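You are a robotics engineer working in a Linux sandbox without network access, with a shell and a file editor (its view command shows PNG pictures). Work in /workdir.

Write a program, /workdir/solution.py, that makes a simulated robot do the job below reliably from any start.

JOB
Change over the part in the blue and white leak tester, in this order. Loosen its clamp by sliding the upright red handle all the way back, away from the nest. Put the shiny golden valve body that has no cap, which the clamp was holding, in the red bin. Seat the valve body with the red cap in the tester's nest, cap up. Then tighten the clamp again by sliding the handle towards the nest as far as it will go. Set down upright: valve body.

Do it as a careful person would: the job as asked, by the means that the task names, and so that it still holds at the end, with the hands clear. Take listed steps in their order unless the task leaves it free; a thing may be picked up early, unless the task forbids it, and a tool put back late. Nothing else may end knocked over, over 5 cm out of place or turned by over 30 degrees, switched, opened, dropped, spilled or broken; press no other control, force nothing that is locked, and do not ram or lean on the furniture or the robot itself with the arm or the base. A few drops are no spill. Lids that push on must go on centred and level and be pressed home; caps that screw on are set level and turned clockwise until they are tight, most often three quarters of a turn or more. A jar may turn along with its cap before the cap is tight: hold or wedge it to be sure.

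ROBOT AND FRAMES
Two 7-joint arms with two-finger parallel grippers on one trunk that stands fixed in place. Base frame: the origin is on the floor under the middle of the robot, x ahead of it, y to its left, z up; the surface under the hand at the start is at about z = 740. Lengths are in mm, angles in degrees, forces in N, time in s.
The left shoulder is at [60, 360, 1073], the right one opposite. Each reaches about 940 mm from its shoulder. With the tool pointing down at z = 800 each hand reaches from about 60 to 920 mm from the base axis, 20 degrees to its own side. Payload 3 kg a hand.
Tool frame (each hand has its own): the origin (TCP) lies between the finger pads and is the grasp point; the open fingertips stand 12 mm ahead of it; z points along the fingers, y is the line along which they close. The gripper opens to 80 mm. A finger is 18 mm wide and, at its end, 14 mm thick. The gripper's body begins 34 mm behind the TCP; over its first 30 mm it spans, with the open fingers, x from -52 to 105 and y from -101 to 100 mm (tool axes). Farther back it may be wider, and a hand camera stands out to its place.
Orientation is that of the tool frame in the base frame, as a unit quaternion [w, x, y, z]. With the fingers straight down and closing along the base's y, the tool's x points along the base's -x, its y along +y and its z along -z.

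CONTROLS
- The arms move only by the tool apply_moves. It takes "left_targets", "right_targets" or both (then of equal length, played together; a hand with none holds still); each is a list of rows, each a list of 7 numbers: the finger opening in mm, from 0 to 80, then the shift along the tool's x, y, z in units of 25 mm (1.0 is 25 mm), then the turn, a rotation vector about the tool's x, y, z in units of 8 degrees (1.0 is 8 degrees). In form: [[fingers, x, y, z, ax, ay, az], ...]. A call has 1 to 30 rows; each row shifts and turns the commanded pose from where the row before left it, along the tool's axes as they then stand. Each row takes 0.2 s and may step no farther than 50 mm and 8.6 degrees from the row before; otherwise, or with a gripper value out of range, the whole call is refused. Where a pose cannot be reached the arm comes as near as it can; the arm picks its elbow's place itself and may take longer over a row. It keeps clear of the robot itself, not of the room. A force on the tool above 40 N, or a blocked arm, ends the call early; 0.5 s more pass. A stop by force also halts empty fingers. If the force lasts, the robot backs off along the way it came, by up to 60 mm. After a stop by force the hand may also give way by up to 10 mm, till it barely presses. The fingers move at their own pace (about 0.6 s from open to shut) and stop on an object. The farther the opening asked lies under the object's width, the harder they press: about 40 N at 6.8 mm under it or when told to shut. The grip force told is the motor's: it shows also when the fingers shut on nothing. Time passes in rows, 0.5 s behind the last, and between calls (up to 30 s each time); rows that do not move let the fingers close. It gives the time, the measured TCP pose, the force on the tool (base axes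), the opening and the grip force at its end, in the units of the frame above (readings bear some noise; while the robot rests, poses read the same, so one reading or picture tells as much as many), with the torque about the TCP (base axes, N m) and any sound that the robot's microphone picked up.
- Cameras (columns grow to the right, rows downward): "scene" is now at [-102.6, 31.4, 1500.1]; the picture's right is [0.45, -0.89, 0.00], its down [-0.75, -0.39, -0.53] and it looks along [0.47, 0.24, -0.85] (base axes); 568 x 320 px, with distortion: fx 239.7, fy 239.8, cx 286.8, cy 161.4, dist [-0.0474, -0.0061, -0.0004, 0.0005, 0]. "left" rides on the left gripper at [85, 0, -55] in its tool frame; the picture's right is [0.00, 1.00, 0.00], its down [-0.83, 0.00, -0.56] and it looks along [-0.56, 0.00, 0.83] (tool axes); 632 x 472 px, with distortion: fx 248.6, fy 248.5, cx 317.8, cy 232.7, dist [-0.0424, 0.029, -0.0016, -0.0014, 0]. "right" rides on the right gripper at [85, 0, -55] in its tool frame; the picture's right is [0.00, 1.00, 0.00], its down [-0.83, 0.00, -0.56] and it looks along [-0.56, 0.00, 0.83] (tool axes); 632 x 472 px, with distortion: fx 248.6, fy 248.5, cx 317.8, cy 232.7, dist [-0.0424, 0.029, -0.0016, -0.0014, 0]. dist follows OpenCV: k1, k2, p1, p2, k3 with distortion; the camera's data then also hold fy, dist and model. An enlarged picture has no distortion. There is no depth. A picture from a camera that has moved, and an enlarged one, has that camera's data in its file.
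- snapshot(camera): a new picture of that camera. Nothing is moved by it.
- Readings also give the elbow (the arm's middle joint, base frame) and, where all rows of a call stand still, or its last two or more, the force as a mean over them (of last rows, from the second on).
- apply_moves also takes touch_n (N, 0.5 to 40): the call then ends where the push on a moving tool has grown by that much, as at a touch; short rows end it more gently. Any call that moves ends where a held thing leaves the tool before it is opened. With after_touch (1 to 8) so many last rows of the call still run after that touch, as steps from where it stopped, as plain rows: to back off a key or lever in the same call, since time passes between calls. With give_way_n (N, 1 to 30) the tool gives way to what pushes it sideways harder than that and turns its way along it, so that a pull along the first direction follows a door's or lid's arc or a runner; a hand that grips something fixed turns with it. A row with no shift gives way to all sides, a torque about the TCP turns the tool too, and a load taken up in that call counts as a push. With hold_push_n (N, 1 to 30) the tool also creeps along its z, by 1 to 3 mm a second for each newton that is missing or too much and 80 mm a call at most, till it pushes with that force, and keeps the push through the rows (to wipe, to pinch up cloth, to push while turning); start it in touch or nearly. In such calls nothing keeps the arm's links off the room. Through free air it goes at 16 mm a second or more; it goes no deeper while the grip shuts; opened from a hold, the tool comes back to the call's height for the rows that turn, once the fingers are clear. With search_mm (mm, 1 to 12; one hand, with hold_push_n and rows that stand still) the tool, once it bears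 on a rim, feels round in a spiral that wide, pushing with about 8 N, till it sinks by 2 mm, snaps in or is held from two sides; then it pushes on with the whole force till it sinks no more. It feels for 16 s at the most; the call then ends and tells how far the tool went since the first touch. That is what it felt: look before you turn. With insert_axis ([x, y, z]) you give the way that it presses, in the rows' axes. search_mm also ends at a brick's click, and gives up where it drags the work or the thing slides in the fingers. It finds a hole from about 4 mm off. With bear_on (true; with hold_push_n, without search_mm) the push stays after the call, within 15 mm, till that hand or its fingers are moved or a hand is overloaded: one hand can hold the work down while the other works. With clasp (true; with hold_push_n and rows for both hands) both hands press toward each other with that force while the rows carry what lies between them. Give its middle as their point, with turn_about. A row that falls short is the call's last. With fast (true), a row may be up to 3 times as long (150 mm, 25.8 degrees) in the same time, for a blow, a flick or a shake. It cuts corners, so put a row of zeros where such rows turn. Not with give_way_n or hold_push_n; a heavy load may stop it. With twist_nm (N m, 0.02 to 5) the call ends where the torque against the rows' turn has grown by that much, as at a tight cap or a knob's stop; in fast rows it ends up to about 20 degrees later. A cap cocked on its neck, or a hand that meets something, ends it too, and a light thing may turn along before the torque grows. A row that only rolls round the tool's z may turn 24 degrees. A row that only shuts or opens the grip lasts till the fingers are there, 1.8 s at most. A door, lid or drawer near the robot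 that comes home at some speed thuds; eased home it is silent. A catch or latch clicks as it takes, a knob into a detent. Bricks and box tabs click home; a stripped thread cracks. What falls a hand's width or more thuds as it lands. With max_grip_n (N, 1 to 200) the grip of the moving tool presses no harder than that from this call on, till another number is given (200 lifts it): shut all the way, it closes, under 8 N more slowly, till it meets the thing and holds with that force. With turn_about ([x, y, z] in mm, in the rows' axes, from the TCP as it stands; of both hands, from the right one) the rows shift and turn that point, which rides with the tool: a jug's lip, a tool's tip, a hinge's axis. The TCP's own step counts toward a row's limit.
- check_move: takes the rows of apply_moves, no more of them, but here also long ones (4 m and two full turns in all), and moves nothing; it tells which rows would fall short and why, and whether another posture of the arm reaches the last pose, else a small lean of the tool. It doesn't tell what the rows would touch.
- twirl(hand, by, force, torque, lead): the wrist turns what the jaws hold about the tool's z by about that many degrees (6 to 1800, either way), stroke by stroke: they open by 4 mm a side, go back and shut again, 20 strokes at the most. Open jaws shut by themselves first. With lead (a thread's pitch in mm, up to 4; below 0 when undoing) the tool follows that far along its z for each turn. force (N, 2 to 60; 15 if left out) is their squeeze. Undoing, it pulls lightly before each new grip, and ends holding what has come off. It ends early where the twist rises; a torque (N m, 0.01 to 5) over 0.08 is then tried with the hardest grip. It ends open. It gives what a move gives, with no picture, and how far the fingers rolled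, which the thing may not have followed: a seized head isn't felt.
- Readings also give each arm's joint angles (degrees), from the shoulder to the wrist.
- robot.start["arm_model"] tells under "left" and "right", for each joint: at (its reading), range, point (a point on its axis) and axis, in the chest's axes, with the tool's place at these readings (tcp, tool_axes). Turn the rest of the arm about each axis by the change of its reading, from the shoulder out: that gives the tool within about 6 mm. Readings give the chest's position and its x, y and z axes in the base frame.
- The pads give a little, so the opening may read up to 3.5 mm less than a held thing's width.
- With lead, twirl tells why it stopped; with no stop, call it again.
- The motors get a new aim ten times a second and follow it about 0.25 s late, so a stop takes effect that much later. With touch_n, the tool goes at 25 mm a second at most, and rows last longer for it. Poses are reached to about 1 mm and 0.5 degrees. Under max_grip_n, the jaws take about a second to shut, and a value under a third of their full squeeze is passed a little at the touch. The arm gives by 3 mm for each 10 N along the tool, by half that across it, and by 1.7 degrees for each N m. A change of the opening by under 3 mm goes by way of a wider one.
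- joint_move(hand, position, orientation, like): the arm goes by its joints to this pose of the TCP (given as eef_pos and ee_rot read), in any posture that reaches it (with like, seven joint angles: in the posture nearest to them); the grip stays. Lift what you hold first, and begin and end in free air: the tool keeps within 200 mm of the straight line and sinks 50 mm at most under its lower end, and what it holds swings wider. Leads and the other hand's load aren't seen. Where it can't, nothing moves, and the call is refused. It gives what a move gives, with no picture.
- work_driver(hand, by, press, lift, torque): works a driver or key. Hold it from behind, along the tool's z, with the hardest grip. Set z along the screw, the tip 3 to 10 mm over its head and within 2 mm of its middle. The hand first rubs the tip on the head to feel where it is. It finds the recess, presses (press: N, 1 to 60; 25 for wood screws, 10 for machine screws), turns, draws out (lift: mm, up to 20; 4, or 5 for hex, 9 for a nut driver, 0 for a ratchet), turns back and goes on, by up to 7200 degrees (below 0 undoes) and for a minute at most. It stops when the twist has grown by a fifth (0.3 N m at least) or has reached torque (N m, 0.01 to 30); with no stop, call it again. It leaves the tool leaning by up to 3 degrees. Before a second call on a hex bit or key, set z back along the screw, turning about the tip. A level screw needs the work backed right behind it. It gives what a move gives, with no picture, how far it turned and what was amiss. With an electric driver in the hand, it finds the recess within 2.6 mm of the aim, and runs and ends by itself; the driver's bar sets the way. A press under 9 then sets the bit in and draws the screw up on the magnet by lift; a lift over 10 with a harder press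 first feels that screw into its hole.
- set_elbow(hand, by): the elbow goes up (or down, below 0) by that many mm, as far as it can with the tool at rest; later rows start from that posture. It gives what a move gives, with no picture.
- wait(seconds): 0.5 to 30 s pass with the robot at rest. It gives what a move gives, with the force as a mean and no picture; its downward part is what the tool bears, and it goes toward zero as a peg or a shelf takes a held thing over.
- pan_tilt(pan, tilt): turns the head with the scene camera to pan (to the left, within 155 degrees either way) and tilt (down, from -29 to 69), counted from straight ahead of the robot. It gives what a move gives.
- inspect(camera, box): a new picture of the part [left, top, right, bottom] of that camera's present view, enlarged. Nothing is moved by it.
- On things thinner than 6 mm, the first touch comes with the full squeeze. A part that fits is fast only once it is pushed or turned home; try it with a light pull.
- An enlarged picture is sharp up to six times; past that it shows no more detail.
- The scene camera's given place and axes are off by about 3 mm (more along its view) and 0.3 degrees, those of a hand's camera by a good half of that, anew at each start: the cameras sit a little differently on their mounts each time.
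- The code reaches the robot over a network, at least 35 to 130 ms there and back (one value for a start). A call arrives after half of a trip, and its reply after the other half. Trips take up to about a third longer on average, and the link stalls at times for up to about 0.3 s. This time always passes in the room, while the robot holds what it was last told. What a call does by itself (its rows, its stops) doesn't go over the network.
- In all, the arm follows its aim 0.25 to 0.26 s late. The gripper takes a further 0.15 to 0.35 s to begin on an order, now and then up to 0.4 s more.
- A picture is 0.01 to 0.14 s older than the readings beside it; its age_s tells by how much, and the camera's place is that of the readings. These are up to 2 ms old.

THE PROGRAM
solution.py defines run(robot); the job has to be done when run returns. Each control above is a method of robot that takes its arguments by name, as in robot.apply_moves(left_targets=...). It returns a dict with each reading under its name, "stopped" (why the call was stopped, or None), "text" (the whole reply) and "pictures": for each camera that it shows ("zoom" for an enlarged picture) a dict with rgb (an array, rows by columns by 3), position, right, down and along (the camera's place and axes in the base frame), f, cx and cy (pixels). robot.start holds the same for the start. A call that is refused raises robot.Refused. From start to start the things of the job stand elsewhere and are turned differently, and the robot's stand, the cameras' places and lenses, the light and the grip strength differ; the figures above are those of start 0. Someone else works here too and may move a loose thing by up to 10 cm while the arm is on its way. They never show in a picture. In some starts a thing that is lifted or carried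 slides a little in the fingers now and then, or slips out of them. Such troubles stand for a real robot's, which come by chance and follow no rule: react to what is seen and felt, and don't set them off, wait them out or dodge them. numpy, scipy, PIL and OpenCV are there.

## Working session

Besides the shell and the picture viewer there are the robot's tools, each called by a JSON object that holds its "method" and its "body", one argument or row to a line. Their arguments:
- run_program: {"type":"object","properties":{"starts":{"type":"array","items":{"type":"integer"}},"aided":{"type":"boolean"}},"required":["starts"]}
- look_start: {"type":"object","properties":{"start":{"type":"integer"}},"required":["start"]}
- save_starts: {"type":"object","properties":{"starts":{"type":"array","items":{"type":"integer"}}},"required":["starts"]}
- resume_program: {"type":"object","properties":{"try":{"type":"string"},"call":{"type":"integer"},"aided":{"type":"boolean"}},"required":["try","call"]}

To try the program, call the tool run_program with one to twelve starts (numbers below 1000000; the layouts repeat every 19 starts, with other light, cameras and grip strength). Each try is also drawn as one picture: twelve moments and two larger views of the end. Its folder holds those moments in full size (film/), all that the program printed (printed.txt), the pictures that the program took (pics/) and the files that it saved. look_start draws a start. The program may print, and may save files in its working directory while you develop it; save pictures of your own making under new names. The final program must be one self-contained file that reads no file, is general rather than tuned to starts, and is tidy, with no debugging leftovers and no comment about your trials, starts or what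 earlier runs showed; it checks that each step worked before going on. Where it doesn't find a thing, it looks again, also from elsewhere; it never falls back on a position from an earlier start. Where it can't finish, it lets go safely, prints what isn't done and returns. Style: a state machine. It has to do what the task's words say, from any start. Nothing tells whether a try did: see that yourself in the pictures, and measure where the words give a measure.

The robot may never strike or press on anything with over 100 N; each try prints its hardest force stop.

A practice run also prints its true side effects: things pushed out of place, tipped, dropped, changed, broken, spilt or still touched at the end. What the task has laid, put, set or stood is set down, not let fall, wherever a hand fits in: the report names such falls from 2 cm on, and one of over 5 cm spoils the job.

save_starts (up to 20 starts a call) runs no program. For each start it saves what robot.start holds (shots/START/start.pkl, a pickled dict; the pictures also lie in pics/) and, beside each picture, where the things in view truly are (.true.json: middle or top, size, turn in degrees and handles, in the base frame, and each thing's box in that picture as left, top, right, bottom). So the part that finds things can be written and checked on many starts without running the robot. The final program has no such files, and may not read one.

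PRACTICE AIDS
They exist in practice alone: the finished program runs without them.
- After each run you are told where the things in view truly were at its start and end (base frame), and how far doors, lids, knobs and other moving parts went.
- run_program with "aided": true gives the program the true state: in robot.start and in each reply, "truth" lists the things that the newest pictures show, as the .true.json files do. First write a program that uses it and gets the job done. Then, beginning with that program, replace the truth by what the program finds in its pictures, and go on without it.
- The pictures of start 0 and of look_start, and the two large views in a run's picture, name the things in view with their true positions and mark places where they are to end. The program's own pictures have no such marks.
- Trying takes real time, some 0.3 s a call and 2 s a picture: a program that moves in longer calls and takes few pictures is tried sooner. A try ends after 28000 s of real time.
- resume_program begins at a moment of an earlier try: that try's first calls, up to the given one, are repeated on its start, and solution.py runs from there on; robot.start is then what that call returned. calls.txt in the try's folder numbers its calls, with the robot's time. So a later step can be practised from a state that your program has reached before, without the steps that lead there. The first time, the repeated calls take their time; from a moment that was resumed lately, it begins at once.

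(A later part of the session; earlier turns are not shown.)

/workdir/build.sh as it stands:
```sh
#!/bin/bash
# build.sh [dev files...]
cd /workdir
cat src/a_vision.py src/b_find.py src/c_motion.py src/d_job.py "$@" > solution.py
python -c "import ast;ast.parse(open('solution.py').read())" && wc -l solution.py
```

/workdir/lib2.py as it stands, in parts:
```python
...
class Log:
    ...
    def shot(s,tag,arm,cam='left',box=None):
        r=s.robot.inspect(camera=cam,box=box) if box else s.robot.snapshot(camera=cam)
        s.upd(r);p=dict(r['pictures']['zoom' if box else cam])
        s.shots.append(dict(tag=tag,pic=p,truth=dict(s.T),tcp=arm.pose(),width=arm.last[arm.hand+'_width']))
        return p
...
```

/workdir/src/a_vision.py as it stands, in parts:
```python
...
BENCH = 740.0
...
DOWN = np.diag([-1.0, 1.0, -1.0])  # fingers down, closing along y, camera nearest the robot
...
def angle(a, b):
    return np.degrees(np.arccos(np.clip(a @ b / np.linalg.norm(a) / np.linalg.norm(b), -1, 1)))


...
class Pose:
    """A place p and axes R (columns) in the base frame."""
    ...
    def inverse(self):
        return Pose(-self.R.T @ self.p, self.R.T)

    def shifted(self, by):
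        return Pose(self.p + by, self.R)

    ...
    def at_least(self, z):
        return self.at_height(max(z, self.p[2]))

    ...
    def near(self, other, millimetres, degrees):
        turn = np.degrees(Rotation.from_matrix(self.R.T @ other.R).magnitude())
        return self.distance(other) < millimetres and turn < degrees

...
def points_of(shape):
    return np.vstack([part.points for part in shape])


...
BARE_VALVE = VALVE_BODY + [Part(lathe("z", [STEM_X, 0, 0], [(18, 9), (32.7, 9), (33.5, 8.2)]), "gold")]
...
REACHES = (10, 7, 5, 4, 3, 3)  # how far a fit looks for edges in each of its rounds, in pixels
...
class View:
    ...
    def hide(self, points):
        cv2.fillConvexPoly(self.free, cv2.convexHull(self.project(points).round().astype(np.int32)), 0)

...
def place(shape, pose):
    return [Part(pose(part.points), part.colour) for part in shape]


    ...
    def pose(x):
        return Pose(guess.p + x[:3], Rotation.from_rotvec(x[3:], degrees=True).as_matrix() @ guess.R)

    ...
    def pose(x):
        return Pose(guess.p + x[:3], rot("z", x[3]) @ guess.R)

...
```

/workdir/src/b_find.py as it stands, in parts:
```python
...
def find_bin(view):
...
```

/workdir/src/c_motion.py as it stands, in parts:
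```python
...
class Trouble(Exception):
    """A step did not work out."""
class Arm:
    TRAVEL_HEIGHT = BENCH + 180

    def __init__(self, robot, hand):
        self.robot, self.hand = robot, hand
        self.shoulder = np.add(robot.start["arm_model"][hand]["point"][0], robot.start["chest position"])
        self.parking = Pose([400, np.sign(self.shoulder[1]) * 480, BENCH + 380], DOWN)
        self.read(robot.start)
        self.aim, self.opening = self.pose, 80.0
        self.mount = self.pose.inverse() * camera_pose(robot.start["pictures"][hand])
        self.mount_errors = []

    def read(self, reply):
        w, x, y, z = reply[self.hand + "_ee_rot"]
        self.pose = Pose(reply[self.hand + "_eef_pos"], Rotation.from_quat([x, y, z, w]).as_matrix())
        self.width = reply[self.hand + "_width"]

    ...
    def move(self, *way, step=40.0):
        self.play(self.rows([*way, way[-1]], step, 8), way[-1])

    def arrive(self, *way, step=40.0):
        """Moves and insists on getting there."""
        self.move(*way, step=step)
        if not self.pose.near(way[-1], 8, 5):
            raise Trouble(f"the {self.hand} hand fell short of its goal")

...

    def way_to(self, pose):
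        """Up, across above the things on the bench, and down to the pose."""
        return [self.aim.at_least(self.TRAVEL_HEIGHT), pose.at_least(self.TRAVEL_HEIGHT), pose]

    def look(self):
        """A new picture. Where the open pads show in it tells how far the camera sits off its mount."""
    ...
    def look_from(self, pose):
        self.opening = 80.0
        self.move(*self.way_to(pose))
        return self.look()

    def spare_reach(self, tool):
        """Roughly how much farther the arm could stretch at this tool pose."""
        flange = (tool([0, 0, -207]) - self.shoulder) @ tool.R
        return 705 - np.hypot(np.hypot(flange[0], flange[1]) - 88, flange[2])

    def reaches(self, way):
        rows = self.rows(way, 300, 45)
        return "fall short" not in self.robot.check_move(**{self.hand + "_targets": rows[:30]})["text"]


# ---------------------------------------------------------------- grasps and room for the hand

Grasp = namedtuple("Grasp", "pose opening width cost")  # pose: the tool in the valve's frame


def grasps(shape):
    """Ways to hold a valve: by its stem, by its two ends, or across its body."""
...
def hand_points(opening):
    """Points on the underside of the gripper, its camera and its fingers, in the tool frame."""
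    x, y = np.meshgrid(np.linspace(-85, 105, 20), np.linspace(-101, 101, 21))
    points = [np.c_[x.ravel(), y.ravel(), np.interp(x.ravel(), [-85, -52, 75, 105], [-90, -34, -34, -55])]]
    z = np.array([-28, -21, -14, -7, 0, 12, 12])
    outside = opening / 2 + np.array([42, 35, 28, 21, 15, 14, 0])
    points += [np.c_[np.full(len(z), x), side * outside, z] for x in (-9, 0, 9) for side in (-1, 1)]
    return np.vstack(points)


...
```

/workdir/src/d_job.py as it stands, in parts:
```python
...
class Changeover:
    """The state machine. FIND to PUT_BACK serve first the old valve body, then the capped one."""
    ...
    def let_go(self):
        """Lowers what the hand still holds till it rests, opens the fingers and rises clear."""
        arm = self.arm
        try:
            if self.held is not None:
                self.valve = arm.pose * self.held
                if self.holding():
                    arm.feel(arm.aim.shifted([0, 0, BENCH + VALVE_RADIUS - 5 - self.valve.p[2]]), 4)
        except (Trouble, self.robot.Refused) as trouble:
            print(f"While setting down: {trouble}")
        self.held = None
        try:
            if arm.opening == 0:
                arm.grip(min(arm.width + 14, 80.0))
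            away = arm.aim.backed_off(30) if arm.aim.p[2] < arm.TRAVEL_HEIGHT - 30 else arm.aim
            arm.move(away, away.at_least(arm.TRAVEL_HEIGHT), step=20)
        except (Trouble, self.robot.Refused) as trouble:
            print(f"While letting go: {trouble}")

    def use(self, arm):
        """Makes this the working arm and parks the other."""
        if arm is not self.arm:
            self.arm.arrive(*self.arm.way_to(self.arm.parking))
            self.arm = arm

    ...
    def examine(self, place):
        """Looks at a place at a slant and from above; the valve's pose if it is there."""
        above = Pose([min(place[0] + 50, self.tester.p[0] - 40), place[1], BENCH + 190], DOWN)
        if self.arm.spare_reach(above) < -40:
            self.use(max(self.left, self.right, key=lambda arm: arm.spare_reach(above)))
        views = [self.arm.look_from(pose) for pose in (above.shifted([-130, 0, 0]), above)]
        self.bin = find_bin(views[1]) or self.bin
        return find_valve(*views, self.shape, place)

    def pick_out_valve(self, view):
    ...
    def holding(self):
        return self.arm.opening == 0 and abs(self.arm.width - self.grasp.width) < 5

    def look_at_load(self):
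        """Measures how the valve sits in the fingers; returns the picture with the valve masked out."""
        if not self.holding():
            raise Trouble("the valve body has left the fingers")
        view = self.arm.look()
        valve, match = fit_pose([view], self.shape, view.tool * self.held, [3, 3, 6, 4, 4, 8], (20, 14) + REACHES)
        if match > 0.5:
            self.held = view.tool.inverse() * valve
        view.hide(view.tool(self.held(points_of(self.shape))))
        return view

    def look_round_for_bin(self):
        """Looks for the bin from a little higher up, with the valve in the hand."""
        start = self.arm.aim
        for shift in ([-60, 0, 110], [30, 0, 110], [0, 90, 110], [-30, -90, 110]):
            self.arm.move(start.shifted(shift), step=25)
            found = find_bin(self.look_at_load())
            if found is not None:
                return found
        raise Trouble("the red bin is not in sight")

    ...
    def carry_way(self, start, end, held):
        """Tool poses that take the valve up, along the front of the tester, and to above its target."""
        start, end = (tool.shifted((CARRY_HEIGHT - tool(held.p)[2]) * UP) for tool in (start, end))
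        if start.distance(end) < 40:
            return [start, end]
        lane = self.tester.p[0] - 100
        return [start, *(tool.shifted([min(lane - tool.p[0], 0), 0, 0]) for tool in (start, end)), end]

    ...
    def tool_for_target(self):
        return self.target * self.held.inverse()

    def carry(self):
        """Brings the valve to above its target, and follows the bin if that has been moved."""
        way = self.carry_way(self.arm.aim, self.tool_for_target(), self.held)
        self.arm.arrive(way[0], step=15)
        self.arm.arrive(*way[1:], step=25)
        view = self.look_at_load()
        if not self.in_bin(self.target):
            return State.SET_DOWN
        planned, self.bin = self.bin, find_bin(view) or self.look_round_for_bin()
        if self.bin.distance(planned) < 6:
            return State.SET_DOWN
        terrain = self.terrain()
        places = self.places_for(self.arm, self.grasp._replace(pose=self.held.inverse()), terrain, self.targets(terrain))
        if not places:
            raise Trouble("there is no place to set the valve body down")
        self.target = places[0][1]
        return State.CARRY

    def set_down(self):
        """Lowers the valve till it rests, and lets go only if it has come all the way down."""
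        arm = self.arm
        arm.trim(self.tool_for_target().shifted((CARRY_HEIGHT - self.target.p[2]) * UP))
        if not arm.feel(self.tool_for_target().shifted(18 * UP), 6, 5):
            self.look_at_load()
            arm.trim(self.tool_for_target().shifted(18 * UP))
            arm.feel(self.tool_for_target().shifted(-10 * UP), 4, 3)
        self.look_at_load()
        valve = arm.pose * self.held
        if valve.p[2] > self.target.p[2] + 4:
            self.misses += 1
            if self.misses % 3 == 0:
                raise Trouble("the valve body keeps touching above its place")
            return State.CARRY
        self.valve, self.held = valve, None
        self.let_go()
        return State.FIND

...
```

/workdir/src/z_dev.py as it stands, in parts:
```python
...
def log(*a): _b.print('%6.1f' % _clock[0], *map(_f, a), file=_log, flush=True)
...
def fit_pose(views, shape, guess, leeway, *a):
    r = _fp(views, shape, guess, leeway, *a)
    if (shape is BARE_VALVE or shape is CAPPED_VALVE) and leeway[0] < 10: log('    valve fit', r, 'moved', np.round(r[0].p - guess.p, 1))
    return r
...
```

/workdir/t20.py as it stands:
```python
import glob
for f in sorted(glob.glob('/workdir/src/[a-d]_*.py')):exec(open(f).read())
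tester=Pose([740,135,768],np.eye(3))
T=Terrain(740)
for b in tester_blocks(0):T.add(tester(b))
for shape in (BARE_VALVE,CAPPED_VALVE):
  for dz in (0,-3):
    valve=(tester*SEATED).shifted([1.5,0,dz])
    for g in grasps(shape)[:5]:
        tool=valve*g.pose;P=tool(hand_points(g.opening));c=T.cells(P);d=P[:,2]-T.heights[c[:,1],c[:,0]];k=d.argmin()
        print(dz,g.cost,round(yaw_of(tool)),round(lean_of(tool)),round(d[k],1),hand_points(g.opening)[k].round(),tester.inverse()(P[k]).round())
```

```bash
cd /workdir
python - <<'E'
p='src/c_motion.py';s=open(p).read()
old=s[s.index("    x, y = np.meshgrid(np.linspace(-85"):s.index("    z = np.array([-28, -21")]
new='''    x, y = np.meshgrid(np.arange(-92, 109, 10), np.linspace(-101, 101, 21))
    points = [np.c_[x.ravel(), y.ravel(), np.interp(x.ravel(), [-92, -62, -52, 75, 105], [-96, -72, -34, -34, -55])]]
'''
s=s.replace(old,new)
old=s[s.index("    def spare_reach"):s.index("    def reaches")]
new='''    def spare_reach(self, tool):
        """Roughly how much farther the arm could both stretch and fold at this tool pose."""
        flange = (tool([0, 0, -207]) - self.shoulder) @ tool.R
        stretch = np.hypot(np.hypot(flange[0], flange[1]) - 88, flange[2])
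        return min(705 - stretch, np.linalg.norm(self.outwards(tool)) - self.FOLDED)

    def outwards(self, tool):
        """The level line from the shoulder to the back of the wrist."""
        return (tool([0, 0, -260]) - self.shoulder) * [1, 1, 0]

    def unfolded(self, tool):
        """The pose, moved away from the shoulder if the arm would meet the robot's body there."""
        line = self.outwards(tool)
        return tool.shifted(line * max(self.FOLDED / np.linalg.norm(line) - 1, 0))

'''
s=s.replace(old,new)
s=s.replace("""    TRAVEL_HEIGHT = BENCH + 180
""","""    TRAVEL_HEIGHT = BENCH + 180
    FOLDED = 300  # the least distance of the wrist from the shoulder
""")
s=s.replace("return [self.aim.at_least(self.TRAVEL_HEIGHT), pose.at_least(self.TRAVEL_HEIGHT), pose]","return [self.raised(self.aim), pose.at_least(self.TRAVEL_HEIGHT), pose]")
s=s.replace('''    def way_to(self, pose):''','''    def raised(self, pose):
        return self.unfolded(pose.at_least(self.TRAVEL_HEIGHT))

    def way_to(self, pose):''')
s=s.replace("self.move(*self.way_to(pose))\n        return self.look()","self.move(*self.way_to(self.unfolded(pose)))\n        return self.look()")
open(p,'w').write(s)

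p='src/d_job.py';s=open(p).read()
s=s.replace("arm.move(away, away.at_least(arm.TRAVEL_HEIGHT), step=20)","arm.move(away, arm.raised(away), step=20)")
old=s[s.index("        above = Pose([min(place[0] + 50"):s.index("        self.bin = find_bin(views[1])")]
new='''        above = Pose([min(place[0] + 50, self.tester.p[0] - 40), place[1], BENCH + 190], DOWN)
        poses = (above.shifted([-130, 0, 0]), above)
        spare = {arm: min(map(arm.spare_reach, poses)) for arm in (self.left, self.right)}
        if spare[self.arm] < -20:
            self.use(max(spare, key=spare.get))
        views = [self.arm.look_from(pose) for pose in poses]
'''
s=s.replace(old,new)
old=s[s.index("    def look_at_load"):s.index("    def look_round_for_bin")]
new='''    def look_at_load(self):
        """Checks whether the valve has slid in the fingers; returns the picture with the valve masked out."""
        if not self.holding():
            raise Trouble("the valve body has left the fingers")
        view = self.arm.look()
        expected = view.tool * self.held
        valve, match = fit_pose([view], self.shape, expected, [3, 3, 6, 4, 4, 8], (20, 14) + REACHES)
        # Short of a slide, the pose from before the grasp is the more exact one.
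        if match > 0.5 and not valve.near(expected, 2.5, 5):
            self.held = view.tool.inverse() * valve
        view.hide(view.tool(self.held(points_of(self.shape))))
        return view

'''
s=s.replace(old,new)
s=s.replace('''        way = self.carry_way(self.arm.aim, self.tool_for_target(), self.held)
        self.arm.arrive(way[0], step=15)
        self.arm.arrive(*way[1:], step=25)
''','''        lifted, *way = self.carry_way(self.arm.aim, self.tool_for_target(), self.held)
        self.arm.arrive(lifted, step=15)
        self.look_at_load()
        self.arm.arrive(*way, step=25)
''')
s=s.replace('''        if valve.p[2] > self.target.p[2] + 4:
            self.misses += 1
            if self.misses % 3 == 0:
                raise Trouble("the valve body keeps touching above its place")
''','''        if valve.p[2] > self.target.p[2] + 4 or angle(valve.R[:, 2], self.target.R[:, 2]) > 2.5:
            self.misses += 1
            if self.misses % 3 == 0:
                raise Trouble("the valve body does not come to rest in its place")
''')
open(p,'w').write(s)

p='src/z_dev.py';s=open(p).read()
s+='''
_look0 = Arm.look
def _look(arm):
    snap = arm.robot.snapshot
    class R:
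        def __getattr__(s, n): return getattr(rob, n)
        def snapshot(s, **k):
            r = snap(**k); arm.shot = r; return r
    rob = arm.robot; arm.robot = R()
    try: v = _look0(arm)
    finally: arm.robot = rob
    return v
Arm.look = _look
def _truth(c):
    name = 'cracked valve body' if c.shape is BARE_VALVE else 'capped valve body'
    t = [t for t in c.arm.shot.get('truth', []) if t['name'] == name]
    return t[0] if t else None
_lal = Changeover.look_at_load
def _look_at_load(c):
    before = c.held; v = _lal(c); t = _truth(c)
    log('    LOAD', 'SLID' if c.held is not before else 'same', 'held', v.tool * c.held, 'true', t and (t['centre'], t['yaw'], t['tilt']))
    if t:
        _shots.append(dict(pic=c.arm.shot['pictures'][c.arm.hand], tool=(v.tool.p, v.tool.R), origin=v.origin, width=c.arm.width, held=(before.p, before.R), truth=t, bare=c.shape is BARE_VALVE, state=_state[0]))
        _pickle.dump(_shots, open('loads.pkl', 'wb'))
    return v
Changeover.look_at_load = _look_at_load
'''
open(p,'w').write(s)
E
python t20.py | awk '$2==0'; ./build.sh src/z_dev.py
```

```text
0 0.0 0 0 10.8 [ -72. -101.  -80.] [  74. -107.  133.]
-3 0.0 0 0 7.8 [ -72. -101.  -80.] [  74. -107.  130.]
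0 0.0 0 0 14.3 [ -72. -101.  -80.] [  74. -107.  136.]
-3 0.0 0 0 11.3 [ -72. -101.  -80.] [  74. -107.  133.]
1150 solution.py
```

{"method": "run_program", "body": {
  "starts": [20,21,22,23,24,25],
  "aided": true
}}

```text
start 20: the program ran to its end; ended at 223 s after 148 calls; force stops 0; side effects: none; picture: runs/016_start20/film.png
truly, at the start (base frame, mm): tester clamp middle [740.0, 45.0, 811.0], slid to 27.0 (shut 0.0, open 35.0); cracked valve body middle [740.0, 135.0, 795.0], turned -90.0 degrees; scrap bin middle [396.0, -59.0, 770.0], turned 19.0 degrees; capped valve body middle [400.0, 80.0, 767.0], turned -90.0 degrees; leak tester nest top [740.0, 135.0, 768.0], turned -90.0 degrees; press lever middle [812.0, -240.0, 1095.0], turned to -0.0 degrees (shut 0.0, open 100.0); press ram middle [800.0, -190.0, 966.0], slid to 0.0 (shut 0.0, open 42.0); rework bin middle [530.0, -250.0, 770.0], turned -88.0 degrees; marking punch middle [800.0, -190.0, 867.0], slid to -0.0 (shut 0.0, open 5.0); brass valve blank middle [595.0, 400.0, 771.0], turned -88.0 degrees; finished parts tray middle [555.0, 200.0, 750.0], turned -90.0 degrees; air valve lever middle [850.0, 124.0, 924.0], turned to 0.0 degrees (shut 0.0, open 90.0); red dust cap middle [400.0, 74.0, 791.0], turned -90.0 degrees; brass valve blank middle [525.0, 470.0, 771.0], turned -96.0 degrees; blank tray middle [560.0, 470.0, 750.0], turned -90.0 degrees; sponge middle [530.0, -430.0, 756.0]
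truly, at the end (base frame, mm): tester clamp middle [740.0, 50.0, 811.0], slid to 32.5 (shut 0.0, open 35.0); cracked valve body middle [395.0, -60.0, 771.0], turned -90.0 degrees; scrap bin middle [396.0, -59.0, 770.0], turned 19.0 degrees; capped valve body middle [737.0, 138.0, 795.0], turned -90.0 degrees; leak tester nest top [740.0, 135.0, 768.0], turned -90.0 degrees; red dust cap middle [737.0, 132.0, 819.0], turned -90.0 degrees; air valve lever middle [850.0, 124.0, 924.0], turned to 0.0 degrees (shut 0.0, open 90.0); test button middle [850.0, 30.0, 897.0], slid to -0.0 (shut 0.0, open 4.0); finished parts tray middle [555.0, 200.0, 750.0], turned -90.0 degrees; small spray bottle trigger middle [295.0, -670.0, 920.0], turned to -0.0 degrees (shut 0.0, open 20.0); press ram middle [800.0, -190.0, 966.0], slid to 0.0 (shut 0.0, open 42.0); marking punch middle [800.0, -190.0, 867.0], slid to -0.0 (shut 0.0, open 5.0); small spray bottle middle [300.0, -640.0, 852.0], turned 80.0 degrees; thread plug gauge middle [890.0, 300.0, 753.0], turned -82.0 degrees; brass valve blank middle [595.0, 400.0, 771.0], turned -88.0 degrees; press lever middle [812.0, -240.0, 1095.0], turned to -0.0 degrees (shut 0.0, open 100.0)
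truly, parts that move: tester clamp slides from 0 (shut) to 35 (open) mm: 27 at the start, -0 to 32.5 on the way, 32.5 at the end; press lever turns from 0 (shut) to 100 (open) degrees: -0 at the start, -0 to -0 on the way, -0 at the end; press ram slides from 0 (shut) to 42 (open) mm: 0 at the start, 0 to 0 on the way, 0 at the end; marking punch slides from 0 (shut) to 5 (open) mm: -0 at the start, -0 to -0 on the way, -0 at the end; air valve lever turns from 0 (shut) to 90 (open) degrees: 0 at the start, 0 to 0 on the way, 0 at the end; small spray bottle trigger turns from 0 (shut) to 20 (open) degrees: -0 at the start, -0 to -0 on the way, -0 at the end; bench scale tare button slides from 0 (shut) to 2 (open) mm: -0 at the start, -0 to -0 on the way, -0 at the end; test button slides from 0 (shut) to 4 (open) mm: -0 at the start, -0 to -0 on the way, -0 at the end
TIGHTEN: the valve body is no longer seated
TIGHTEN: the valve body is no longer seated
TIGHTEN: the valve body is no longer seated
The changeover is done.

start 21: the program ran to its end; ended at 187 s after 130 calls; force stops 1, the hardest at 40 N; side effects: none; picture: runs/016_start21/film.png
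truly, at the start (base frame, mm): tester clamp middle [740.0, 45.0, 811.0], slid to 27.0 (shut 0.0, open 35.0); cracked valve body middle [740.0, 135.0, 795.0], turned -90.0 degrees; scrap bin middle [346.0, -51.0, 770.0], turned 13.0 degrees; capped valve body middle [400.0, 80.0, 767.0], turned -90.0 degrees; leak tester nest top [740.0, 135.0, 768.0], turned -90.0 degrees; press lever middle [812.0, -240.0, 1095.0], turned to -0.0 degrees (shut 0.0, open 100.0); press ram middle [800.0, -190.0, 966.0], slid to 0.0 (shut 0.0, open 42.0); rework bin middle [530.0, -250.0, 770.0], turned -88.0 degrees; marking punch middle [800.0, -190.0, 867.0], slid to -0.0 (shut 0.0, open 5.0); finished parts tray middle [555.0, 200.0, 750.0], turned -90.0 degrees; red dust cap middle [400.0, 74.0, 791.0], turned -90.0 degrees; brass valve blank middle [595.0, 400.0, 771.0], turned -88.0 degrees; sponge middle [530.0, -430.0, 756.0]; air valve lever middle [850.0, 124.0, 924.0], turned to 0.0 degrees (shut 0.0, open 90.0); brass valve blank middle [525.0, 470.0, 771.0], turned -96.0 degrees; brush switch middle [747.0, -430.0, 780.0], turned to -30.0 degrees (shut -30.0, open 30.0)
truly, at the end (base frame, mm): tester clamp middle [740.0, 50.0, 811.0], slid to 32.5 (shut 0.0, open 35.0); cracked valve body middle [344.0, -51.0, 771.0], turned -90.0 degrees; scrap bin middle [346.0, -51.0, 770.0], turned 13.0 degrees; capped valve body middle [739.0, 138.0, 795.0], turned -90.0 degrees; leak tester nest top [740.0, 135.0, 768.0], turned -90.0 degrees; test button middle [850.0, 30.0, 897.0], slid to -0.0 (shut 0.0, open 4.0); red dust cap middle [739.0, 132.0, 819.0], turned -90.0 degrees; press ram middle [800.0, -190.0, 966.0], slid to 0.0 (shut 0.0, open 42.0); press lever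 middle [812.0, -240.0, 1095.0], turned to -0.0 degrees (shut 0.0, open 100.0); small spray bottle trigger middle [295.0, -670.0, 920.0], turned to -0.0 degrees (shut 0.0, open 20.0); finished parts tray middle [555.0, 200.0, 750.0], turned -90.0 degrees; rework bin middle [530.0, -250.0, 770.0], turned -88.0 degrees; small spray bottle middle [300.0, -640.0, 852.0], turned 80.0 degrees; sponge middle [530.0, -430.0, 756.0]; oil jug middle [620.0, -615.0, 812.0], turned 10.0 degrees; thread plug gauge middle [890.0, 300.0, 753.0], turned -82.0 degrees
truly, parts that move: tester clamp slides from 0 (shut) to 35 (open) mm: 27 at the start, -0 to 32.5 on the way, 32.5 at the end; press lever turns from 0 (shut) to 100 (open) degrees: -0 at the start, -0 to -0 on the way, -0 at the end; press ram slides from 0 (shut) to 42 (open) mm: 0 at the start, 0 to 0 on the way, 0 at the end; marking punch slides from 0 (shut) to 5 (open) mm: -0 at the start, -0 to -0 on the way, -0 at the end; air valve lever turns from 0 (shut) to 90 (open) degrees: 0 at the start, 0 to 0 on the way, 0 at the end; brush switch turns from -30 (shut) to 30 (open) degrees: -30 at the start, -30 to -30 on the way, -30 at the end; small spray bottle trigger turns from 0 (shut) to 20 (open) degrees: -0 at the start, -0 to -0 on the way, -0 at the end; bench scale tare button slides from 0 (shut) to 2 (open) mm: -0 at the start, -0 to -0 on the way, -0 at the end
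TIGHTEN: the valve body is no longer seated
TIGHTEN: the valve body is no longer seated
TIGHTEN: stopped in row 11 (left hand): the force on the tool passed its limit at 40 N (the readings are from after the stop); the commanded pose is now the measured one
TIGHTEN: something is in the way of the handle
Not done: tighten the clamp

start 22: the program ran to its end; ended at 118 s after 82 calls; force stops 0; side effects: none; picture: runs/016_start22/film.png
truly, at the start (base frame, mm): tester clamp middle [740.0, -5.0, 811.0], slid to 27.0 (shut 0.0, open 35.0); cracked valve body middle [740.0, 85.0, 795.0], turned -90.0 degrees; scrap bin middle [607.0, -76.0, 770.0], turned 37.0 degrees; capped valve body middle [400.0, 30.0, 767.0], turned -90.0 degrees; leak tester nest top [740.0, 85.0, 768.0], turned -90.0 degrees; press lever middle [812.0, -290.0, 1095.0], turned to -0.0 degrees (shut 0.0, open 100.0); press ram middle [800.0, -240.0, 966.0], slid to 0.0 (shut 0.0, open 42.0); rework bin middle [530.0, -300.0, 770.0], turned -88.0 degrees; brass valve blank middle [595.0, 350.0, 771.0], turned -88.0 degrees; marking punch middle [800.0, -240.0, 867.0], slid to -0.0 (shut 0.0, open 5.0); brass valve blank middle [525.0, 420.0, 771.0], turned -96.0 degrees; finished parts tray middle [555.0, 150.0, 750.0], turned -90.0 degrees; sponge middle [530.0, -480.0, 756.0]; air valve lever middle [850.0, 74.0, 924.0], turned to 0.0 degrees (shut 0.0, open 90.0); blank tray middle [560.0, 420.0, 750.0], turned -90.0 degrees; bench scale tare button middle [739.0, 375.0, 759.0], slid to -0.0 (shut 0.0, open 2.0)
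truly, at the end (base frame, mm): tester clamp middle [740.0, 0.0, 811.0], slid to 32.5 (shut 0.0, open 35.0); cracked valve body middle [610.0, -79.0, 771.0], turned -90.0 degrees; scrap bin middle [607.0, -76.0, 770.0], turned 37.0 degrees; capped valve body middle [739.0, 88.0, 795.0], turned -90.0 degrees; leak tester nest top [740.0, 85.0, 768.0], turned -90.0 degrees; red dust cap middle [739.0, 82.0, 819.0], turned -90.0 degrees; air valve lever middle [850.0, 74.0, 924.0], turned to 0.0 degrees (shut 0.0, open 90.0); test button middle [850.0, -20.0, 897.0], slid to -0.0 (shut 0.0, open 4.0); finished parts tray middle [555.0, 150.0, 750.0], turned -90.0 degrees; press ram middle [800.0, -240.0, 966.0], slid to 0.0 (shut 0.0, open 42.0); marking punch middle [800.0, -240.0, 867.0], slid to -0.0 (shut 0.0, open 5.0); small spray bottle trigger middle [295.0, -720.0, 920.0], turned to -0.0 degrees (shut 0.0, open 20.0); thread plug gauge middle [890.0, 250.0, 753.0], turned -82.0 degrees; brass valve blank middle [595.0, 350.0, 771.0], turned -88.0 degrees; small spray bottle middle [300.0, -690.0, 852.0], turned 80.0 degrees; bench scale tare button middle [739.0, 375.0, 759.0], slid to -0.0 (shut 0.0, open 2.0)
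truly, parts that move: tester clamp slides from 0 (shut) to 35 (open) mm: 27 at the start, 0 to 32.5 on the way, 32.5 at the end; press lever turns from 0 (shut) to 100 (open) degrees: -0 at the start, -0 to -0 on the way, -0 at the end; press ram slides from 0 (shut) to 42 (open) mm: 0 at the start, 0 to 0 on the way, 0 at the end; marking punch slides from 0 (shut) to 5 (open) mm: -0 at the start, -0 to -0 on the way, -0 at the end; air valve lever turns from 0 (shut) to 90 (open) degrees: 0 at the start, 0 to 0 on the way, 0 at the end; bench scale tare button slides from 0 (shut) to 2 (open) mm: -0 at the start, -0 to -0 on the way, -0 at the end; small spray bottle trigger turns from 0 (shut) to 20 (open) degrees: -0 at the start, -0 to -0 on the way, -0 at the end; test button slides from 0 (shut) to 4 (open) mm: -0 at the start, -0 to -0 on the way, -0 at the end
The changeover is done.

start 23: the program ran to its end; ended at 196 s after 144 calls; force stops 0; side effects: none; picture: runs/016_start23/film.png
truly, at the start (base frame, mm): tester clamp middle [740.0, 45.0, 811.0], slid to 27.0 (shut 0.0, open 35.0); cracked valve body middle [740.0, 135.0, 795.0], turned -90.0 degrees; scrap bin middle [363.0, -240.0, 770.0], turned 114.0 degrees; capped valve body middle [400.0, 80.0, 767.0], turned -90.0 degrees; leak tester nest top [740.0, 135.0, 768.0], turned -90.0 degrees; rework bin middle [530.0, -250.0, 770.0], turned -88.0 degrees; sponge middle [530.0, -430.0, 756.0]; press ram middle [800.0, -190.0, 966.0], slid to 0.0 (shut 0.0, open 42.0); press lever middle [812.0, -240.0, 1095.0], turned to -0.0 degrees (shut 0.0, open 100.0); red dust cap middle [400.0, 74.0, 791.0], turned -90.0 degrees; finished parts tray middle [555.0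, 200.0, 750.0], turned -90.0 degrees; marking punch middle [800.0, -190.0, 867.0], slid to -0.0 (shut 0.0, open 5.0); brush switch middle [747.0, -430.0, 780.0], turned to -30.0 degrees (shut -30.0, open 30.0); brass valve blank middle [595.0, 400.0, 771.0], turned -88.0 degrees; air valve lever middle [850.0, 124.0, 924.0], turned to 0.0 degrees (shut 0.0, open 90.0); brass valve blank middle [525.0, 470.0, 771.0], turned -96.0 degrees
truly, at the end (base frame, mm): tester clamp middle [740.0, 50.0, 811.0], slid to 32.5 (shut 0.0, open 35.0); cracked valve body middle [362.0, -239.0, 771.0], turned -90.0 degrees; scrap bin middle [363.0, -240.0, 770.0], turned 114.0 degrees; capped valve body middle [740.0, 138.0, 795.0], turned -90.0 degrees; leak tester nest top [740.0, 135.0, 768.0], turned -90.0 degrees; red dust cap middle [740.0, 132.0, 819.0], turned -90.0 degrees; air valve lever middle [850.0, 124.0, 924.0], turned to 0.0 degrees (shut 0.0, open 90.0); test button middle [850.0, 30.0, 897.0], slid to -0.0 (shut 0.0, open 4.0); finished parts tray middle [555.0, 200.0, 750.0], turned -90.0 degrees; press ram middle [800.0, -190.0, 966.0], slid to 0.0 (shut 0.0, open 42.0); marking punch middle [800.0, -190.0, 867.0], slid to -0.0 (shut 0.0, open 5.0); thread plug gauge middle [890.0, 300.0, 753.0], turned -82.0 degrees; small spray bottle middle [300.0, -640.0, 852.0], turned 80.0 degrees; brass valve blank middle [595.0, 400.0, 771.0], turned -88.0 degrees; bench scale tare button middle [739.0, 425.0, 759.0], slid to -0.0 (shut 0.0, open 2.0); press lever middle [812.0, -240.0, 1095.0], turned to -0.0 degrees (shut 0.0, open 100.0)
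truly, parts that move: tester clamp slides from 0 (shut) to 35 (open) mm: 27 at the start, -0 to 32.5 on the way, 32.5 at the end; press ram slides from 0 (shut) to 42 (open) mm: 0 at the start, 0 to 0 on the way, 0 at the end; press lever turns from 0 (shut) to 100 (open) degrees: -0 at the start, -0 to -0 on the way, -0 at the end; marking punch slides from 0 (shut) to 5 (open) mm: -0 at the start, -0 to -0 on the way, -0 at the end; brush switch turns from -30 (shut) to 30 (open) degrees: -30 at the start, -30 to -30 on the way, -30 at the end; air valve lever turns from 0 (shut) to 90 (open) degrees: 0 at the start, 0 to 0 on the way, 0 at the end; test button slides from 0 (shut) to 4 (open) mm: -0 at the start, -0 to -0 on the way, -0 at the end; bench scale tare button slides from 0 (shut) to 2 (open) mm: -0 at the start, -0 to -0 on the way, -0 at the end
SET_DOWN: the valve body does not come to rest in its place
The changeover is done.

start 24: the program ran to its end; ended at 114 s after 83 calls; force stops 0; side effects: none; picture: runs/016_start24/film.png
truly, at the start (base frame, mm): tester clamp middle [740.0, 45.0, 811.0], slid to 27.0 (shut 0.0, open 35.0); cracked valve body middle [740.0, 135.0, 795.0], turned -90.0 degrees; scrap bin middle [432.0, -77.0, 770.0], turned 86.0 degrees; capped valve body middle [400.0, 80.0, 767.0], turned -90.0 degrees; leak tester nest top [740.0, 135.0, 768.0], turned -90.0 degrees; rework bin middle [530.0, -250.0, 770.0], turned -88.0 degrees; press ram middle [800.0, -190.0, 966.0], slid to 0.0 (shut 0.0, open 42.0); press lever middle [812.0, -240.0, 1095.0], turned to -0.0 degrees (shut 0.0, open 100.0); sponge middle [530.0, -430.0, 756.0]; marking punch middle [800.0, -190.0, 867.0], slid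 to -0.0 (shut 0.0, open 5.0); red dust cap middle [400.0, 74.0, 791.0], turned -90.0 degrees; finished parts tray middle [555.0, 200.0, 750.0], turned -90.0 degrees; brush switch middle [747.0, -430.0, 780.0], turned to -30.0 degrees (shut -30.0, open 30.0); air valve lever middle [850.0, 124.0, 924.0], turned to 0.0 degrees (shut 0.0, open 90.0); brass valve blank middle [595.0, 400.0, 771.0], turned -88.0 degrees; deburring brush middle [870.0, -430.0, 883.0], turned to 0.0 degrees (shut 0.0, open 360.0)
truly, at the end (base frame, mm): tester clamp middle [740.0, 50.0, 811.0], slid to 32.5 (shut 0.0, open 35.0); cracked valve body middle [432.0, -81.0, 771.0], turned -90.0 degrees; scrap bin middle [432.0, -77.0, 770.0], turned 86.0 degrees; capped valve body middle [739.0, 138.0, 795.0], turned -90.0 degrees; leak tester nest top [740.0, 135.0, 768.0], turned -90.0 degrees; red dust cap middle [739.0, 132.0, 819.0], turned -90.0 degrees; air valve lever middle [850.0, 124.0, 924.0], turned to 0.0 degrees (shut 0.0, open 90.0); test button middle [850.0, 30.0, 897.0], slid to -0.0 (shut 0.0, open 4.0); finished parts tray middle [555.0, 200.0, 750.0], turned -90.0 degrees; small spray bottle trigger middle [295.0, -670.0, 920.0], turned to -0.0 degrees (shut 0.0, open 20.0); press ram middle [800.0, -190.0, 966.0], slid to 0.0 (shut 0.0, open 42.0); marking punch middle [800.0, -190.0, 867.0], slid to -0.0 (shut 0.0, open 5.0); thread plug gauge middle [890.0, 300.0, 753.0], turned -82.0 degrees; small spray bottle middle [300.0, -640.0, 852.0], turned 80.0 degrees; brass valve blank middle [595.0, 400.0, 771.0], turned -88.0 degrees; bench scale tare button middle [739.0, 425.0, 759.0], slid to -0.0 (shut 0.0, open 2.0)
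truly, parts that move: tester clamp slides from 0 (shut) to 35 (open) mm: 27 at the start, 0 to 32.5 on the way, 32.5 at the end; press ram slides from 0 (shut) to 42 (open) mm: 0 at the start, 0 to 0 on the way, 0 at the end; press lever turns from 0 (shut) to 100 (open) degrees: -0 at the start, -0 to -0 on the way, -0 at the end; marking punch slides from 0 (shut) to 5 (open) mm: -0 at the start, -0 to -0 on the way, -0 at the end; brush switch turns from -30 (shut) to 30 (open) degrees: -30 at the start, -30 to -30 on the way, -30 at the end; air valve lever turns from 0 (shut) to 90 (open) degrees: 0 at the start, 0 to 0 on the way, 0 at the end; deburring brush turns from 0 (shut) to 360 (open) degrees: 0 at the start, 0 to 0 on the way, 0 at the end; small spray bottle trigger turns from 0 (shut) to 20 (open) degrees: -0 at the start, -0 to -0 on the way, -0 at the end
The changeover is done.

start 25: the program ran to its end; ended at 123 s after 85 calls; force stops 0; side effects: none; picture: runs/016_start25/film.png
truly, at the start (base frame, mm): tester clamp middle [740.0, 45.0, 811.0], slid to 27.0 (shut 0.0, open 35.0); cracked valve body middle [740.0, 135.0, 795.0], turned -90.0 degrees; scrap bin middle [334.0, -53.0, 770.0], turned -155.0 degrees; capped valve body middle [400.0, 80.0, 767.0], turned -90.0 degrees; leak tester nest top [740.0, 135.0, 768.0], turned -90.0 degrees; press lever middle [812.0, -240.0, 1095.0], turned to -0.0 degrees (shut 0.0, open 100.0); press ram middle [800.0, -190.0, 966.0], slid to 0.0 (shut 0.0, open 42.0); rework bin middle [530.0, -250.0, 770.0], turned -88.0 degrees; finished parts tray middle [555.0, 200.0, 750.0], turned -90.0 degrees; brass valve blank middle [595.0, 400.0, 771.0], turned -88.0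 degrees; red dust cap middle [400.0, 74.0, 791.0], turned -90.0 degrees; brass valve blank middle [525.0, 470.0, 771.0], turned -96.0 degrees; marking punch middle [800.0, -190.0, 867.0], slid to -0.0 (shut 0.0, open 5.0); blank tray middle [560.0, 470.0, 750.0], turned -90.0 degrees; air valve lever middle [850.0, 124.0, 924.0], turned to 0.0 degrees (shut 0.0, open 90.0); sponge middle [530.0, -430.0, 756.0]
truly, at the end (base frame, mm): tester clamp middle [740.0, 50.0, 811.0], slid to 32.5 (shut 0.0, open 35.0); cracked valve body middle [331.0, -53.0, 771.0], turned -88.0 degrees; scrap bin middle [334.0, -53.0, 770.0], turned -155.0 degrees; capped valve body middle [741.0, 138.0, 795.0], turned -90.0 degrees; leak tester nest top [740.0, 135.0, 768.0], turned -90.0 degrees; red dust cap middle [741.0, 132.0, 819.0], turned -90.0 degrees; air valve lever middle [850.0, 124.0, 924.0], turned to 0.0 degrees (shut 0.0, open 90.0); test button middle [850.0, 30.0, 897.0], slid to -0.0 (shut 0.0, open 4.0); finished parts tray middle [555.0, 200.0, 750.0], turned -90.0 degrees; small spray bottle trigger middle [295.0, -670.0, 920.0], turned to -0.0 degrees (shut 0.0, open 20.0); press ram middle [800.0, -190.0, 966.0], slid to 0.0 (shut 0.0, open 42.0); marking punch middle [800.0, -190.0, 867.0], slid to -0.0 (shut 0.0, open 5.0); thread plug gauge middle [890.0, 300.0, 753.0], turned -82.0 degrees; small spray bottle middle [300.0, -640.0, 852.0], turned 80.0 degrees; brass valve blank middle [595.0, 400.0, 771.0], turned -88.0 degrees; bench scale tare button middle [739.0, 425.0, 759.0], slid to -0.0 (shut 0.0, open 2.0)
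truly, parts that move: tester clamp slides from 0 (shut) to 35 (open) mm: 27 at the start, -0 to 32.5 on the way, 32.5 at the end; press lever turns from 0 (shut) to 100 (open) degrees: -0 at the start, -0 to -0 on the way, -0 at the end; press ram slides from 0 (shut) to 42 (open) mm: 0 at the start, 0 to 0 on the way, 0 at the end; marking punch slides from 0 (shut) to 5 (open) mm: -0 at the start, -0 to -0 on the way, -0 at the end; air valve lever turns from 0 (shut) to 90 (open) degrees: 0 at the start, 0 to 0 on the way, 0 at the end; small spray bottle trigger turns from 0 (shut) to 20 (open) degrees: -0 at the start, -0 to -0 on the way, -0 at the end; test button slides from 0 (shut) to 4 (open) mm: -0 at the start, -0 to -0 on the way, -0 at the end; bench scale tare button slides from 0 (shut) to 2 (open) mm: -0 at the start, -0 to -0 on the way, -0 at the end
The changeover is done.
```

```bash
cd /workdir; for s in 20 21; do echo == $s; awk '/CARRY/{n++} n>=2' runs/016_start$s/log.txt | grep -v "look \|cpu\|bin None" | cut -c1-150 | sed -n 1,200p | awk '/SET_DOWN/{f=1} f' | head -$([ $s = 20 ] && echo 32 || echo 0); done; grep -v "look \|cpu\|bin None" runs/016_start21/log.txt | awk '/TIGHTEN/{f=1} f' | cut -c1-150 | tail -42
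```

```text
== 20
  85.8 SET_DOWN valve ([401.3  80.1 759.6] yaw -90.0 tilt 0.0)
  87.0     l 2 to [739.6 127.6 878.7] yaw 0 lean 0 err [ 0.2 -0.2  0.2] w 24.60 F [0.40, -0.60, -2.80]  
  89.2     l 8 to [739.6 127.6 842.9] yaw 0 lean 0 err [-0.5 -0.3 -0. ] w 24.60 F [0.40, -0.10, -3.50]  
  89.2     valve fit [([737.5 133.4 808.3] yaw -90.8 tilt 0.5), 0.92] moved [-1.2 -0.2  1.1]
  89.2     LOAD same held ([738.7 133.5 807.2] yaw -89.6 tilt 0.1) true [[737.00, 133.00, 815.00], -90.00, 0]
  91.7     l 10 to [739.6 127.6 814.9] yaw 0 lean 0 err [-0.1 -0.5  8.6] w 24.60 F [-0.20, 0.50, -2.70] TOUCH 
  92.8     l 3 to [739.6 127.6 814.9] yaw 0 lean 0 err [-0.1 -0.4  8.6] w 24.60 F [1.10, -0.20, -2.30] TOUCH 
  92.8     valve fit [([737.7 133.4 789.1] yaw -90.2 tilt 1.0), 0.90] moved [-1.2 -0.   1.2]
  92.8     LOAD same held ([738.9 133.4 787.9] yaw -89.5 tilt 0.1) true [[737.00, 133.00, 795.00], -90.00, 0]
  94.2     l 1 to [739.5 127.2 823.5] yaw 0 lean 0 err [0.  0.  0.1] w 39.20 F [0.50, -0.20, 0.10]  
  96.2     l 7 to [739.7 127.3 920. ] yaw 0 lean 0 err [-0.6  0.3 -0.3] w 39.20 F [0.80, 0.70, 0.80]  
  96.2 FIND valve ([739.  133.5 787.8] yaw -89.6 tilt 0.1)
  99.0     l 8 to [569.2 133.5 930. ] yaw -0 lean 0 err [-0.2 -0.2 -0.2] w 79.60 F [0.00, -0.70, 0.00]  
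 101.3     l 7 to [699.2 133.5 930. ] yaw -0 lean 0 err [ 0.4  0.7 -0.5] w 79.60 F [-1.50, 0.50, 0.00]  
 101.3     fit_valve 2 capped [([736.1 132.3 789.2] yaw -92.5 tilt 2.4), 0.89]
 101.3     fit_valve 2 bare [([735.4 131.8 790.3] yaw -93.8 tilt 53.1), 0.81]
 101.3 TIGHTEN valve ([736.1 132.3 789.2] yaw -92.5 tilt 2.4)
 104.5     l 8 to [725.2 -23.4 882.2] yaw 0 lean 25 err [-1.1 -0.4 -0.1] w 49.60 F [-0.30, 0.60, -0.40]  
 106.7     l 5 to [740.  -23.3 850.4] yaw 0 lean 25 err [-1.1  0.7 -0.4] w 49.60 F [-0.30, 0.40, 0.20]  
 108.4     l 1 to [740.  -23.3 850.4] yaw 0 lean 25 err [-1.4  0.4 -0.1] w 21.70 F [0.30, -0.20, -0.40]  
 111.5     l 12 to [739.8  21.  850.4] yaw 0 lean 25 err [ -1.1 -11.7  -0.3] w 21.70 F [-2.00, -1.80, -0.30] TOUCH 
 112.9     l 3 to [739.8  21.  850.4] yaw 0 lean 25 err [ -1.1 -11.7  -0.3] w 21.70 F [-0.40, -2.20, 0.80] TOUCH 
 114.2     l 1 to [738.7   9.3 850.1] yaw -0 lean 25 err [0.3 0.2 0.1] w 50.10 F [0.20, 0.00, 0.10]  
 115.3     l 3 to [706.9   9.3 918. ] yaw -0 lean 25 err [-0.4  1.1  1. ] w 50.10 F [-0.70, -0.20, 0.60]  
 117.4     l 7 to [689.5  88.7 938.4] yaw 0 lean 0 err [-0.7  0.7  0.3] w 79.70 F [-0.20, 0.30, 0.80]  
 117.4     tester [([739.8 134.3 768.3] yaw 0.2 tilt 0.0), 33.01, 0.93]
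 117.4     valve fit [([736.1 137.6 789.2] yaw -93.1 tilt 2.5), 0.80] moved [0.  3.3 0. ]
 117.4 PRINT TIGHTEN: the valve body is no longer seated
 117.4 LOOSEN valve ([736.1 132.3 789.2] yaw -92.5 tilt 2.4)
 120.3     l 8 to [725.5   9.2 882. ] yaw 0 lean 25 err [ 0.5  1.3 -0.3] w 50.00 F [-1.10, 0.40, 0.50]  
 122.3     l 5 to [740.3   9.3 850.3] yaw 0 lean 25 err [1.1 1.3 0.3] w 50.00 F [0.60, -0.20, -0.20]  
 123.7     l 1 to [740.3   9.3 850.3] yaw 0 lean 25 err [0.7 0.1 0.5] w 21.80 F [0.20, -2.60, 0.20]  
== 21
 132.6 TIGHTEN valve ([739.9 138.6 787.5] yaw -89.4 tilt 2.3)
 136.0     l 9 to [725.4 -22.9 882.3] yaw 0 lean 25 err [ 0.1  0.2 -0.4] w 49.50 F [0.70, -0.40, -0.30]  
 137.9     l 5 to [740.2 -22.9 850.6] yaw 0 lean 25 err [-0.1 -0.4  0.1] w 49.50 F [0.00, 0.00, 1.10]  
 139.8     l 1 to [740.2 -22.9 850.6] yaw 0 lean 25 err [-0.1  0.2  0.1] w 21.90 F [-1.30, 2.00, 0.20]  
 142.9     l 12 to [740.1  22.  850.6] yaw 0 lean 25 err [ -0.  -12.5   0.3] w 21.90 F [-0.70, -3.30, -0.20] TOUCH 
 144.2     l 4 to [740.1  22.  850.6] yaw 0 lean 25 err [ -0.  -12.5   0.3] w 21.90 F [1.10, -2.20, 0.20] TOUCH 
 145.4     l 1 to [740.1   9.5 850.9] yaw -0 lean 25 err [0.1 0.1 0.1] w 49.70 F [-1.00, 0.30, 0.70]  
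 146.5     l 3 to [708.1   9.9 918.7] yaw -0 lean 25 err [ 0.5  0.9 -0.2] w 49.70 F [0.70, 0.10, 0.40]  
 148.5     l 7 to [690.   89.9 938.6] yaw 0 lean 0 err [ 0.3  1.1 -0.6] w 79.70 F [-0.20, -0.10, 0.00]  
 148.5     tester [([740.2 135.3 768.3] yaw 0.0 tilt 0.0), 32.46, 0.90]
 148.5     valve fit [([740.  140.7 787.4] yaw -87.9 tilt 3.8), 0.93] moved [ 0.1  0.1 -0.1]
 148.5 PRINT TIGHTEN: the valve body is no longer seated
 148.5 LOOSEN valve ([739.9 138.6 787.5] yaw -89.4 tilt 2.3)
 151.2     l 8 to [725.4   9.8 882. ] yaw 0 lean 25 err [ 0.4  0.  -0. ] w 49.80 F [0.50, -0.60, 0.10]  
 153.2     l 5 to [740.2   9.8 850.3] yaw 0 lean 25 err [ 0.7  0.8 -0.3] w 49.80 F [0.60, 0.50, 0.60]  
 154.5     l 1 to [740.2   9.8 850.3] yaw 0 lean 25 err [ 0.6 -0.4 -0.4] w 21.70 F [1.30, -2.30, 0.60]  
 157.4     l 11 to [740.3 -32.7 850.3] yaw 0 lean 25 err [ 0.6  9.7 -0.2] w 21.70 F [-0.80, 2.50, 0.20] TOUCH 
 158.7     l 3 to [740.3 -32.7 850.3] yaw 0 lean 25 err [ 0.6  9.7 -0.2] w 21.70 F [-1.20, 1.40, 0.00] TOUCH 
 159.9     l 1 to [740.9 -23.  850.1] yaw 1 lean 25 err [ 0.6 -0.8  0. ] w 49.80 F [-0.50, 0.20, 0.60]  
 161.1     l 3 to [709.6 -23.3 918.2] yaw 1 lean 25 err [-0.8  0.4 -0.2] w 49.80 F [0.30, -1.10, 0.30]  
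 163.0     l 7 to [690.2  90.3 938.3] yaw 0 lean 0 err [0.1 0.3 0. ] w 79.90 F [0.00, -0.50, 0.40]  
 163.0     tester [([739.8 134.8 768.4] yaw 0.1 tilt 0.0), 0.07, 0.93]
 163.0 FIND valve ([739.9 138.6 787.5] yaw -89.4 tilt 2.3)
 165.2     l 7 to [569.8 138.6 930. ] yaw -0 lean 0 err [ 0.8  1.1 -0.7] w 79.90 F [1.00, 0.60, 0.40]  
 167.2     l 7 to [699.8 138.6 930. ] yaw -0 lean 0 err [ 1.3 -0.4  0.6] w 79.90 F [0.00, 0.10, 0.40]  
 167.2     fit_valve 2 capped [([740.1 138.4 787.7] yaw -89.6 tilt 1.9), 0.94]
 167.2     fit_valve 2 bare [([740.3 138.1 787.3] yaw -90.5 tilt 120.2), 0.83]
 167.2 TIGHTEN valve ([740.1 138.4 787.7] yaw -89.6 tilt 1.9)
 170.8     l 9 to [725.2 -23.1 882.1] yaw 0 lean 25 err [-0.1 -0.1 -0.6] w 50.10 F [0.80, -0.20, 0.20]  
 172.8     l 5 to [740.  -23.1 850.4] yaw 0 lean 25 err [ 0.1 -0.6 -0.3] w 50.10 F [-0.80, -0.50, -0.40]  
 174.1     l 1 to [740.  -23.1 850.4] yaw 0 lean 25 err [-0.1  0.3 -0.7] w 21.80 F [-0.40, 2.80, 0.90]  
 176.7 PRINT TIGHTEN: stopped in row 11 (left hand): the force on the tool passed its limit at 40 N (the readings are from after the stop); the comman
 178.2     l 1 to [739.9   9.6 849.7] yaw -1 lean 25 err [0. 0. 0.] w 35.80 F [-0.50, 0.40, 0.30]  
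 179.9     l 6 to [727.2   9.8 920. ] yaw -1 lean 25 err [0.5 0.2 0.5] w 35.80 F [-0.10, 0.30, -0.20]  
 179.9 TIGHTEN valve ([740.1 138.4 787.7] yaw -89.6 tilt 1.9)
 181.7     l 5 to [725.2 -23.1 882.1] yaw 0 lean 25 err [ 0.3 -0.1 -1.1] w 50.00 F [-0.10, -1.00, 0.80]  
 182.9     l 5 to [740.  -23.1 850.4] yaw 0 lean 25 err [-12.3  -0.8  27.6] w 50.10 F [-0.40, -0.20, 0.10] TOUCH 
 184.0     l 4 to [740.  -23.1 850.4] yaw 0 lean 25 err [-12.1  -0.7  27.5] w 50.10 F [-0.70, 1.60, 1.10] TOUCH 
 184.0 PRINT TIGHTEN: something is in the way of the handle
 185.3     l 4 to [715.2 -23.9 920. ] yaw 0 lean 25 err [-0.8  0.6 -1.3] w 49.80 F [-0.40, 0.00, 1.00]  
 186.5     l 3 to [715.2 -23.9 920. ] yaw 0 lean 25 err [-0.7  0.7 -1.4] w 49.80 F [-0.10, -0.40, 0.20]  
 186.5 PRINT Not done: tighten the clamp
```

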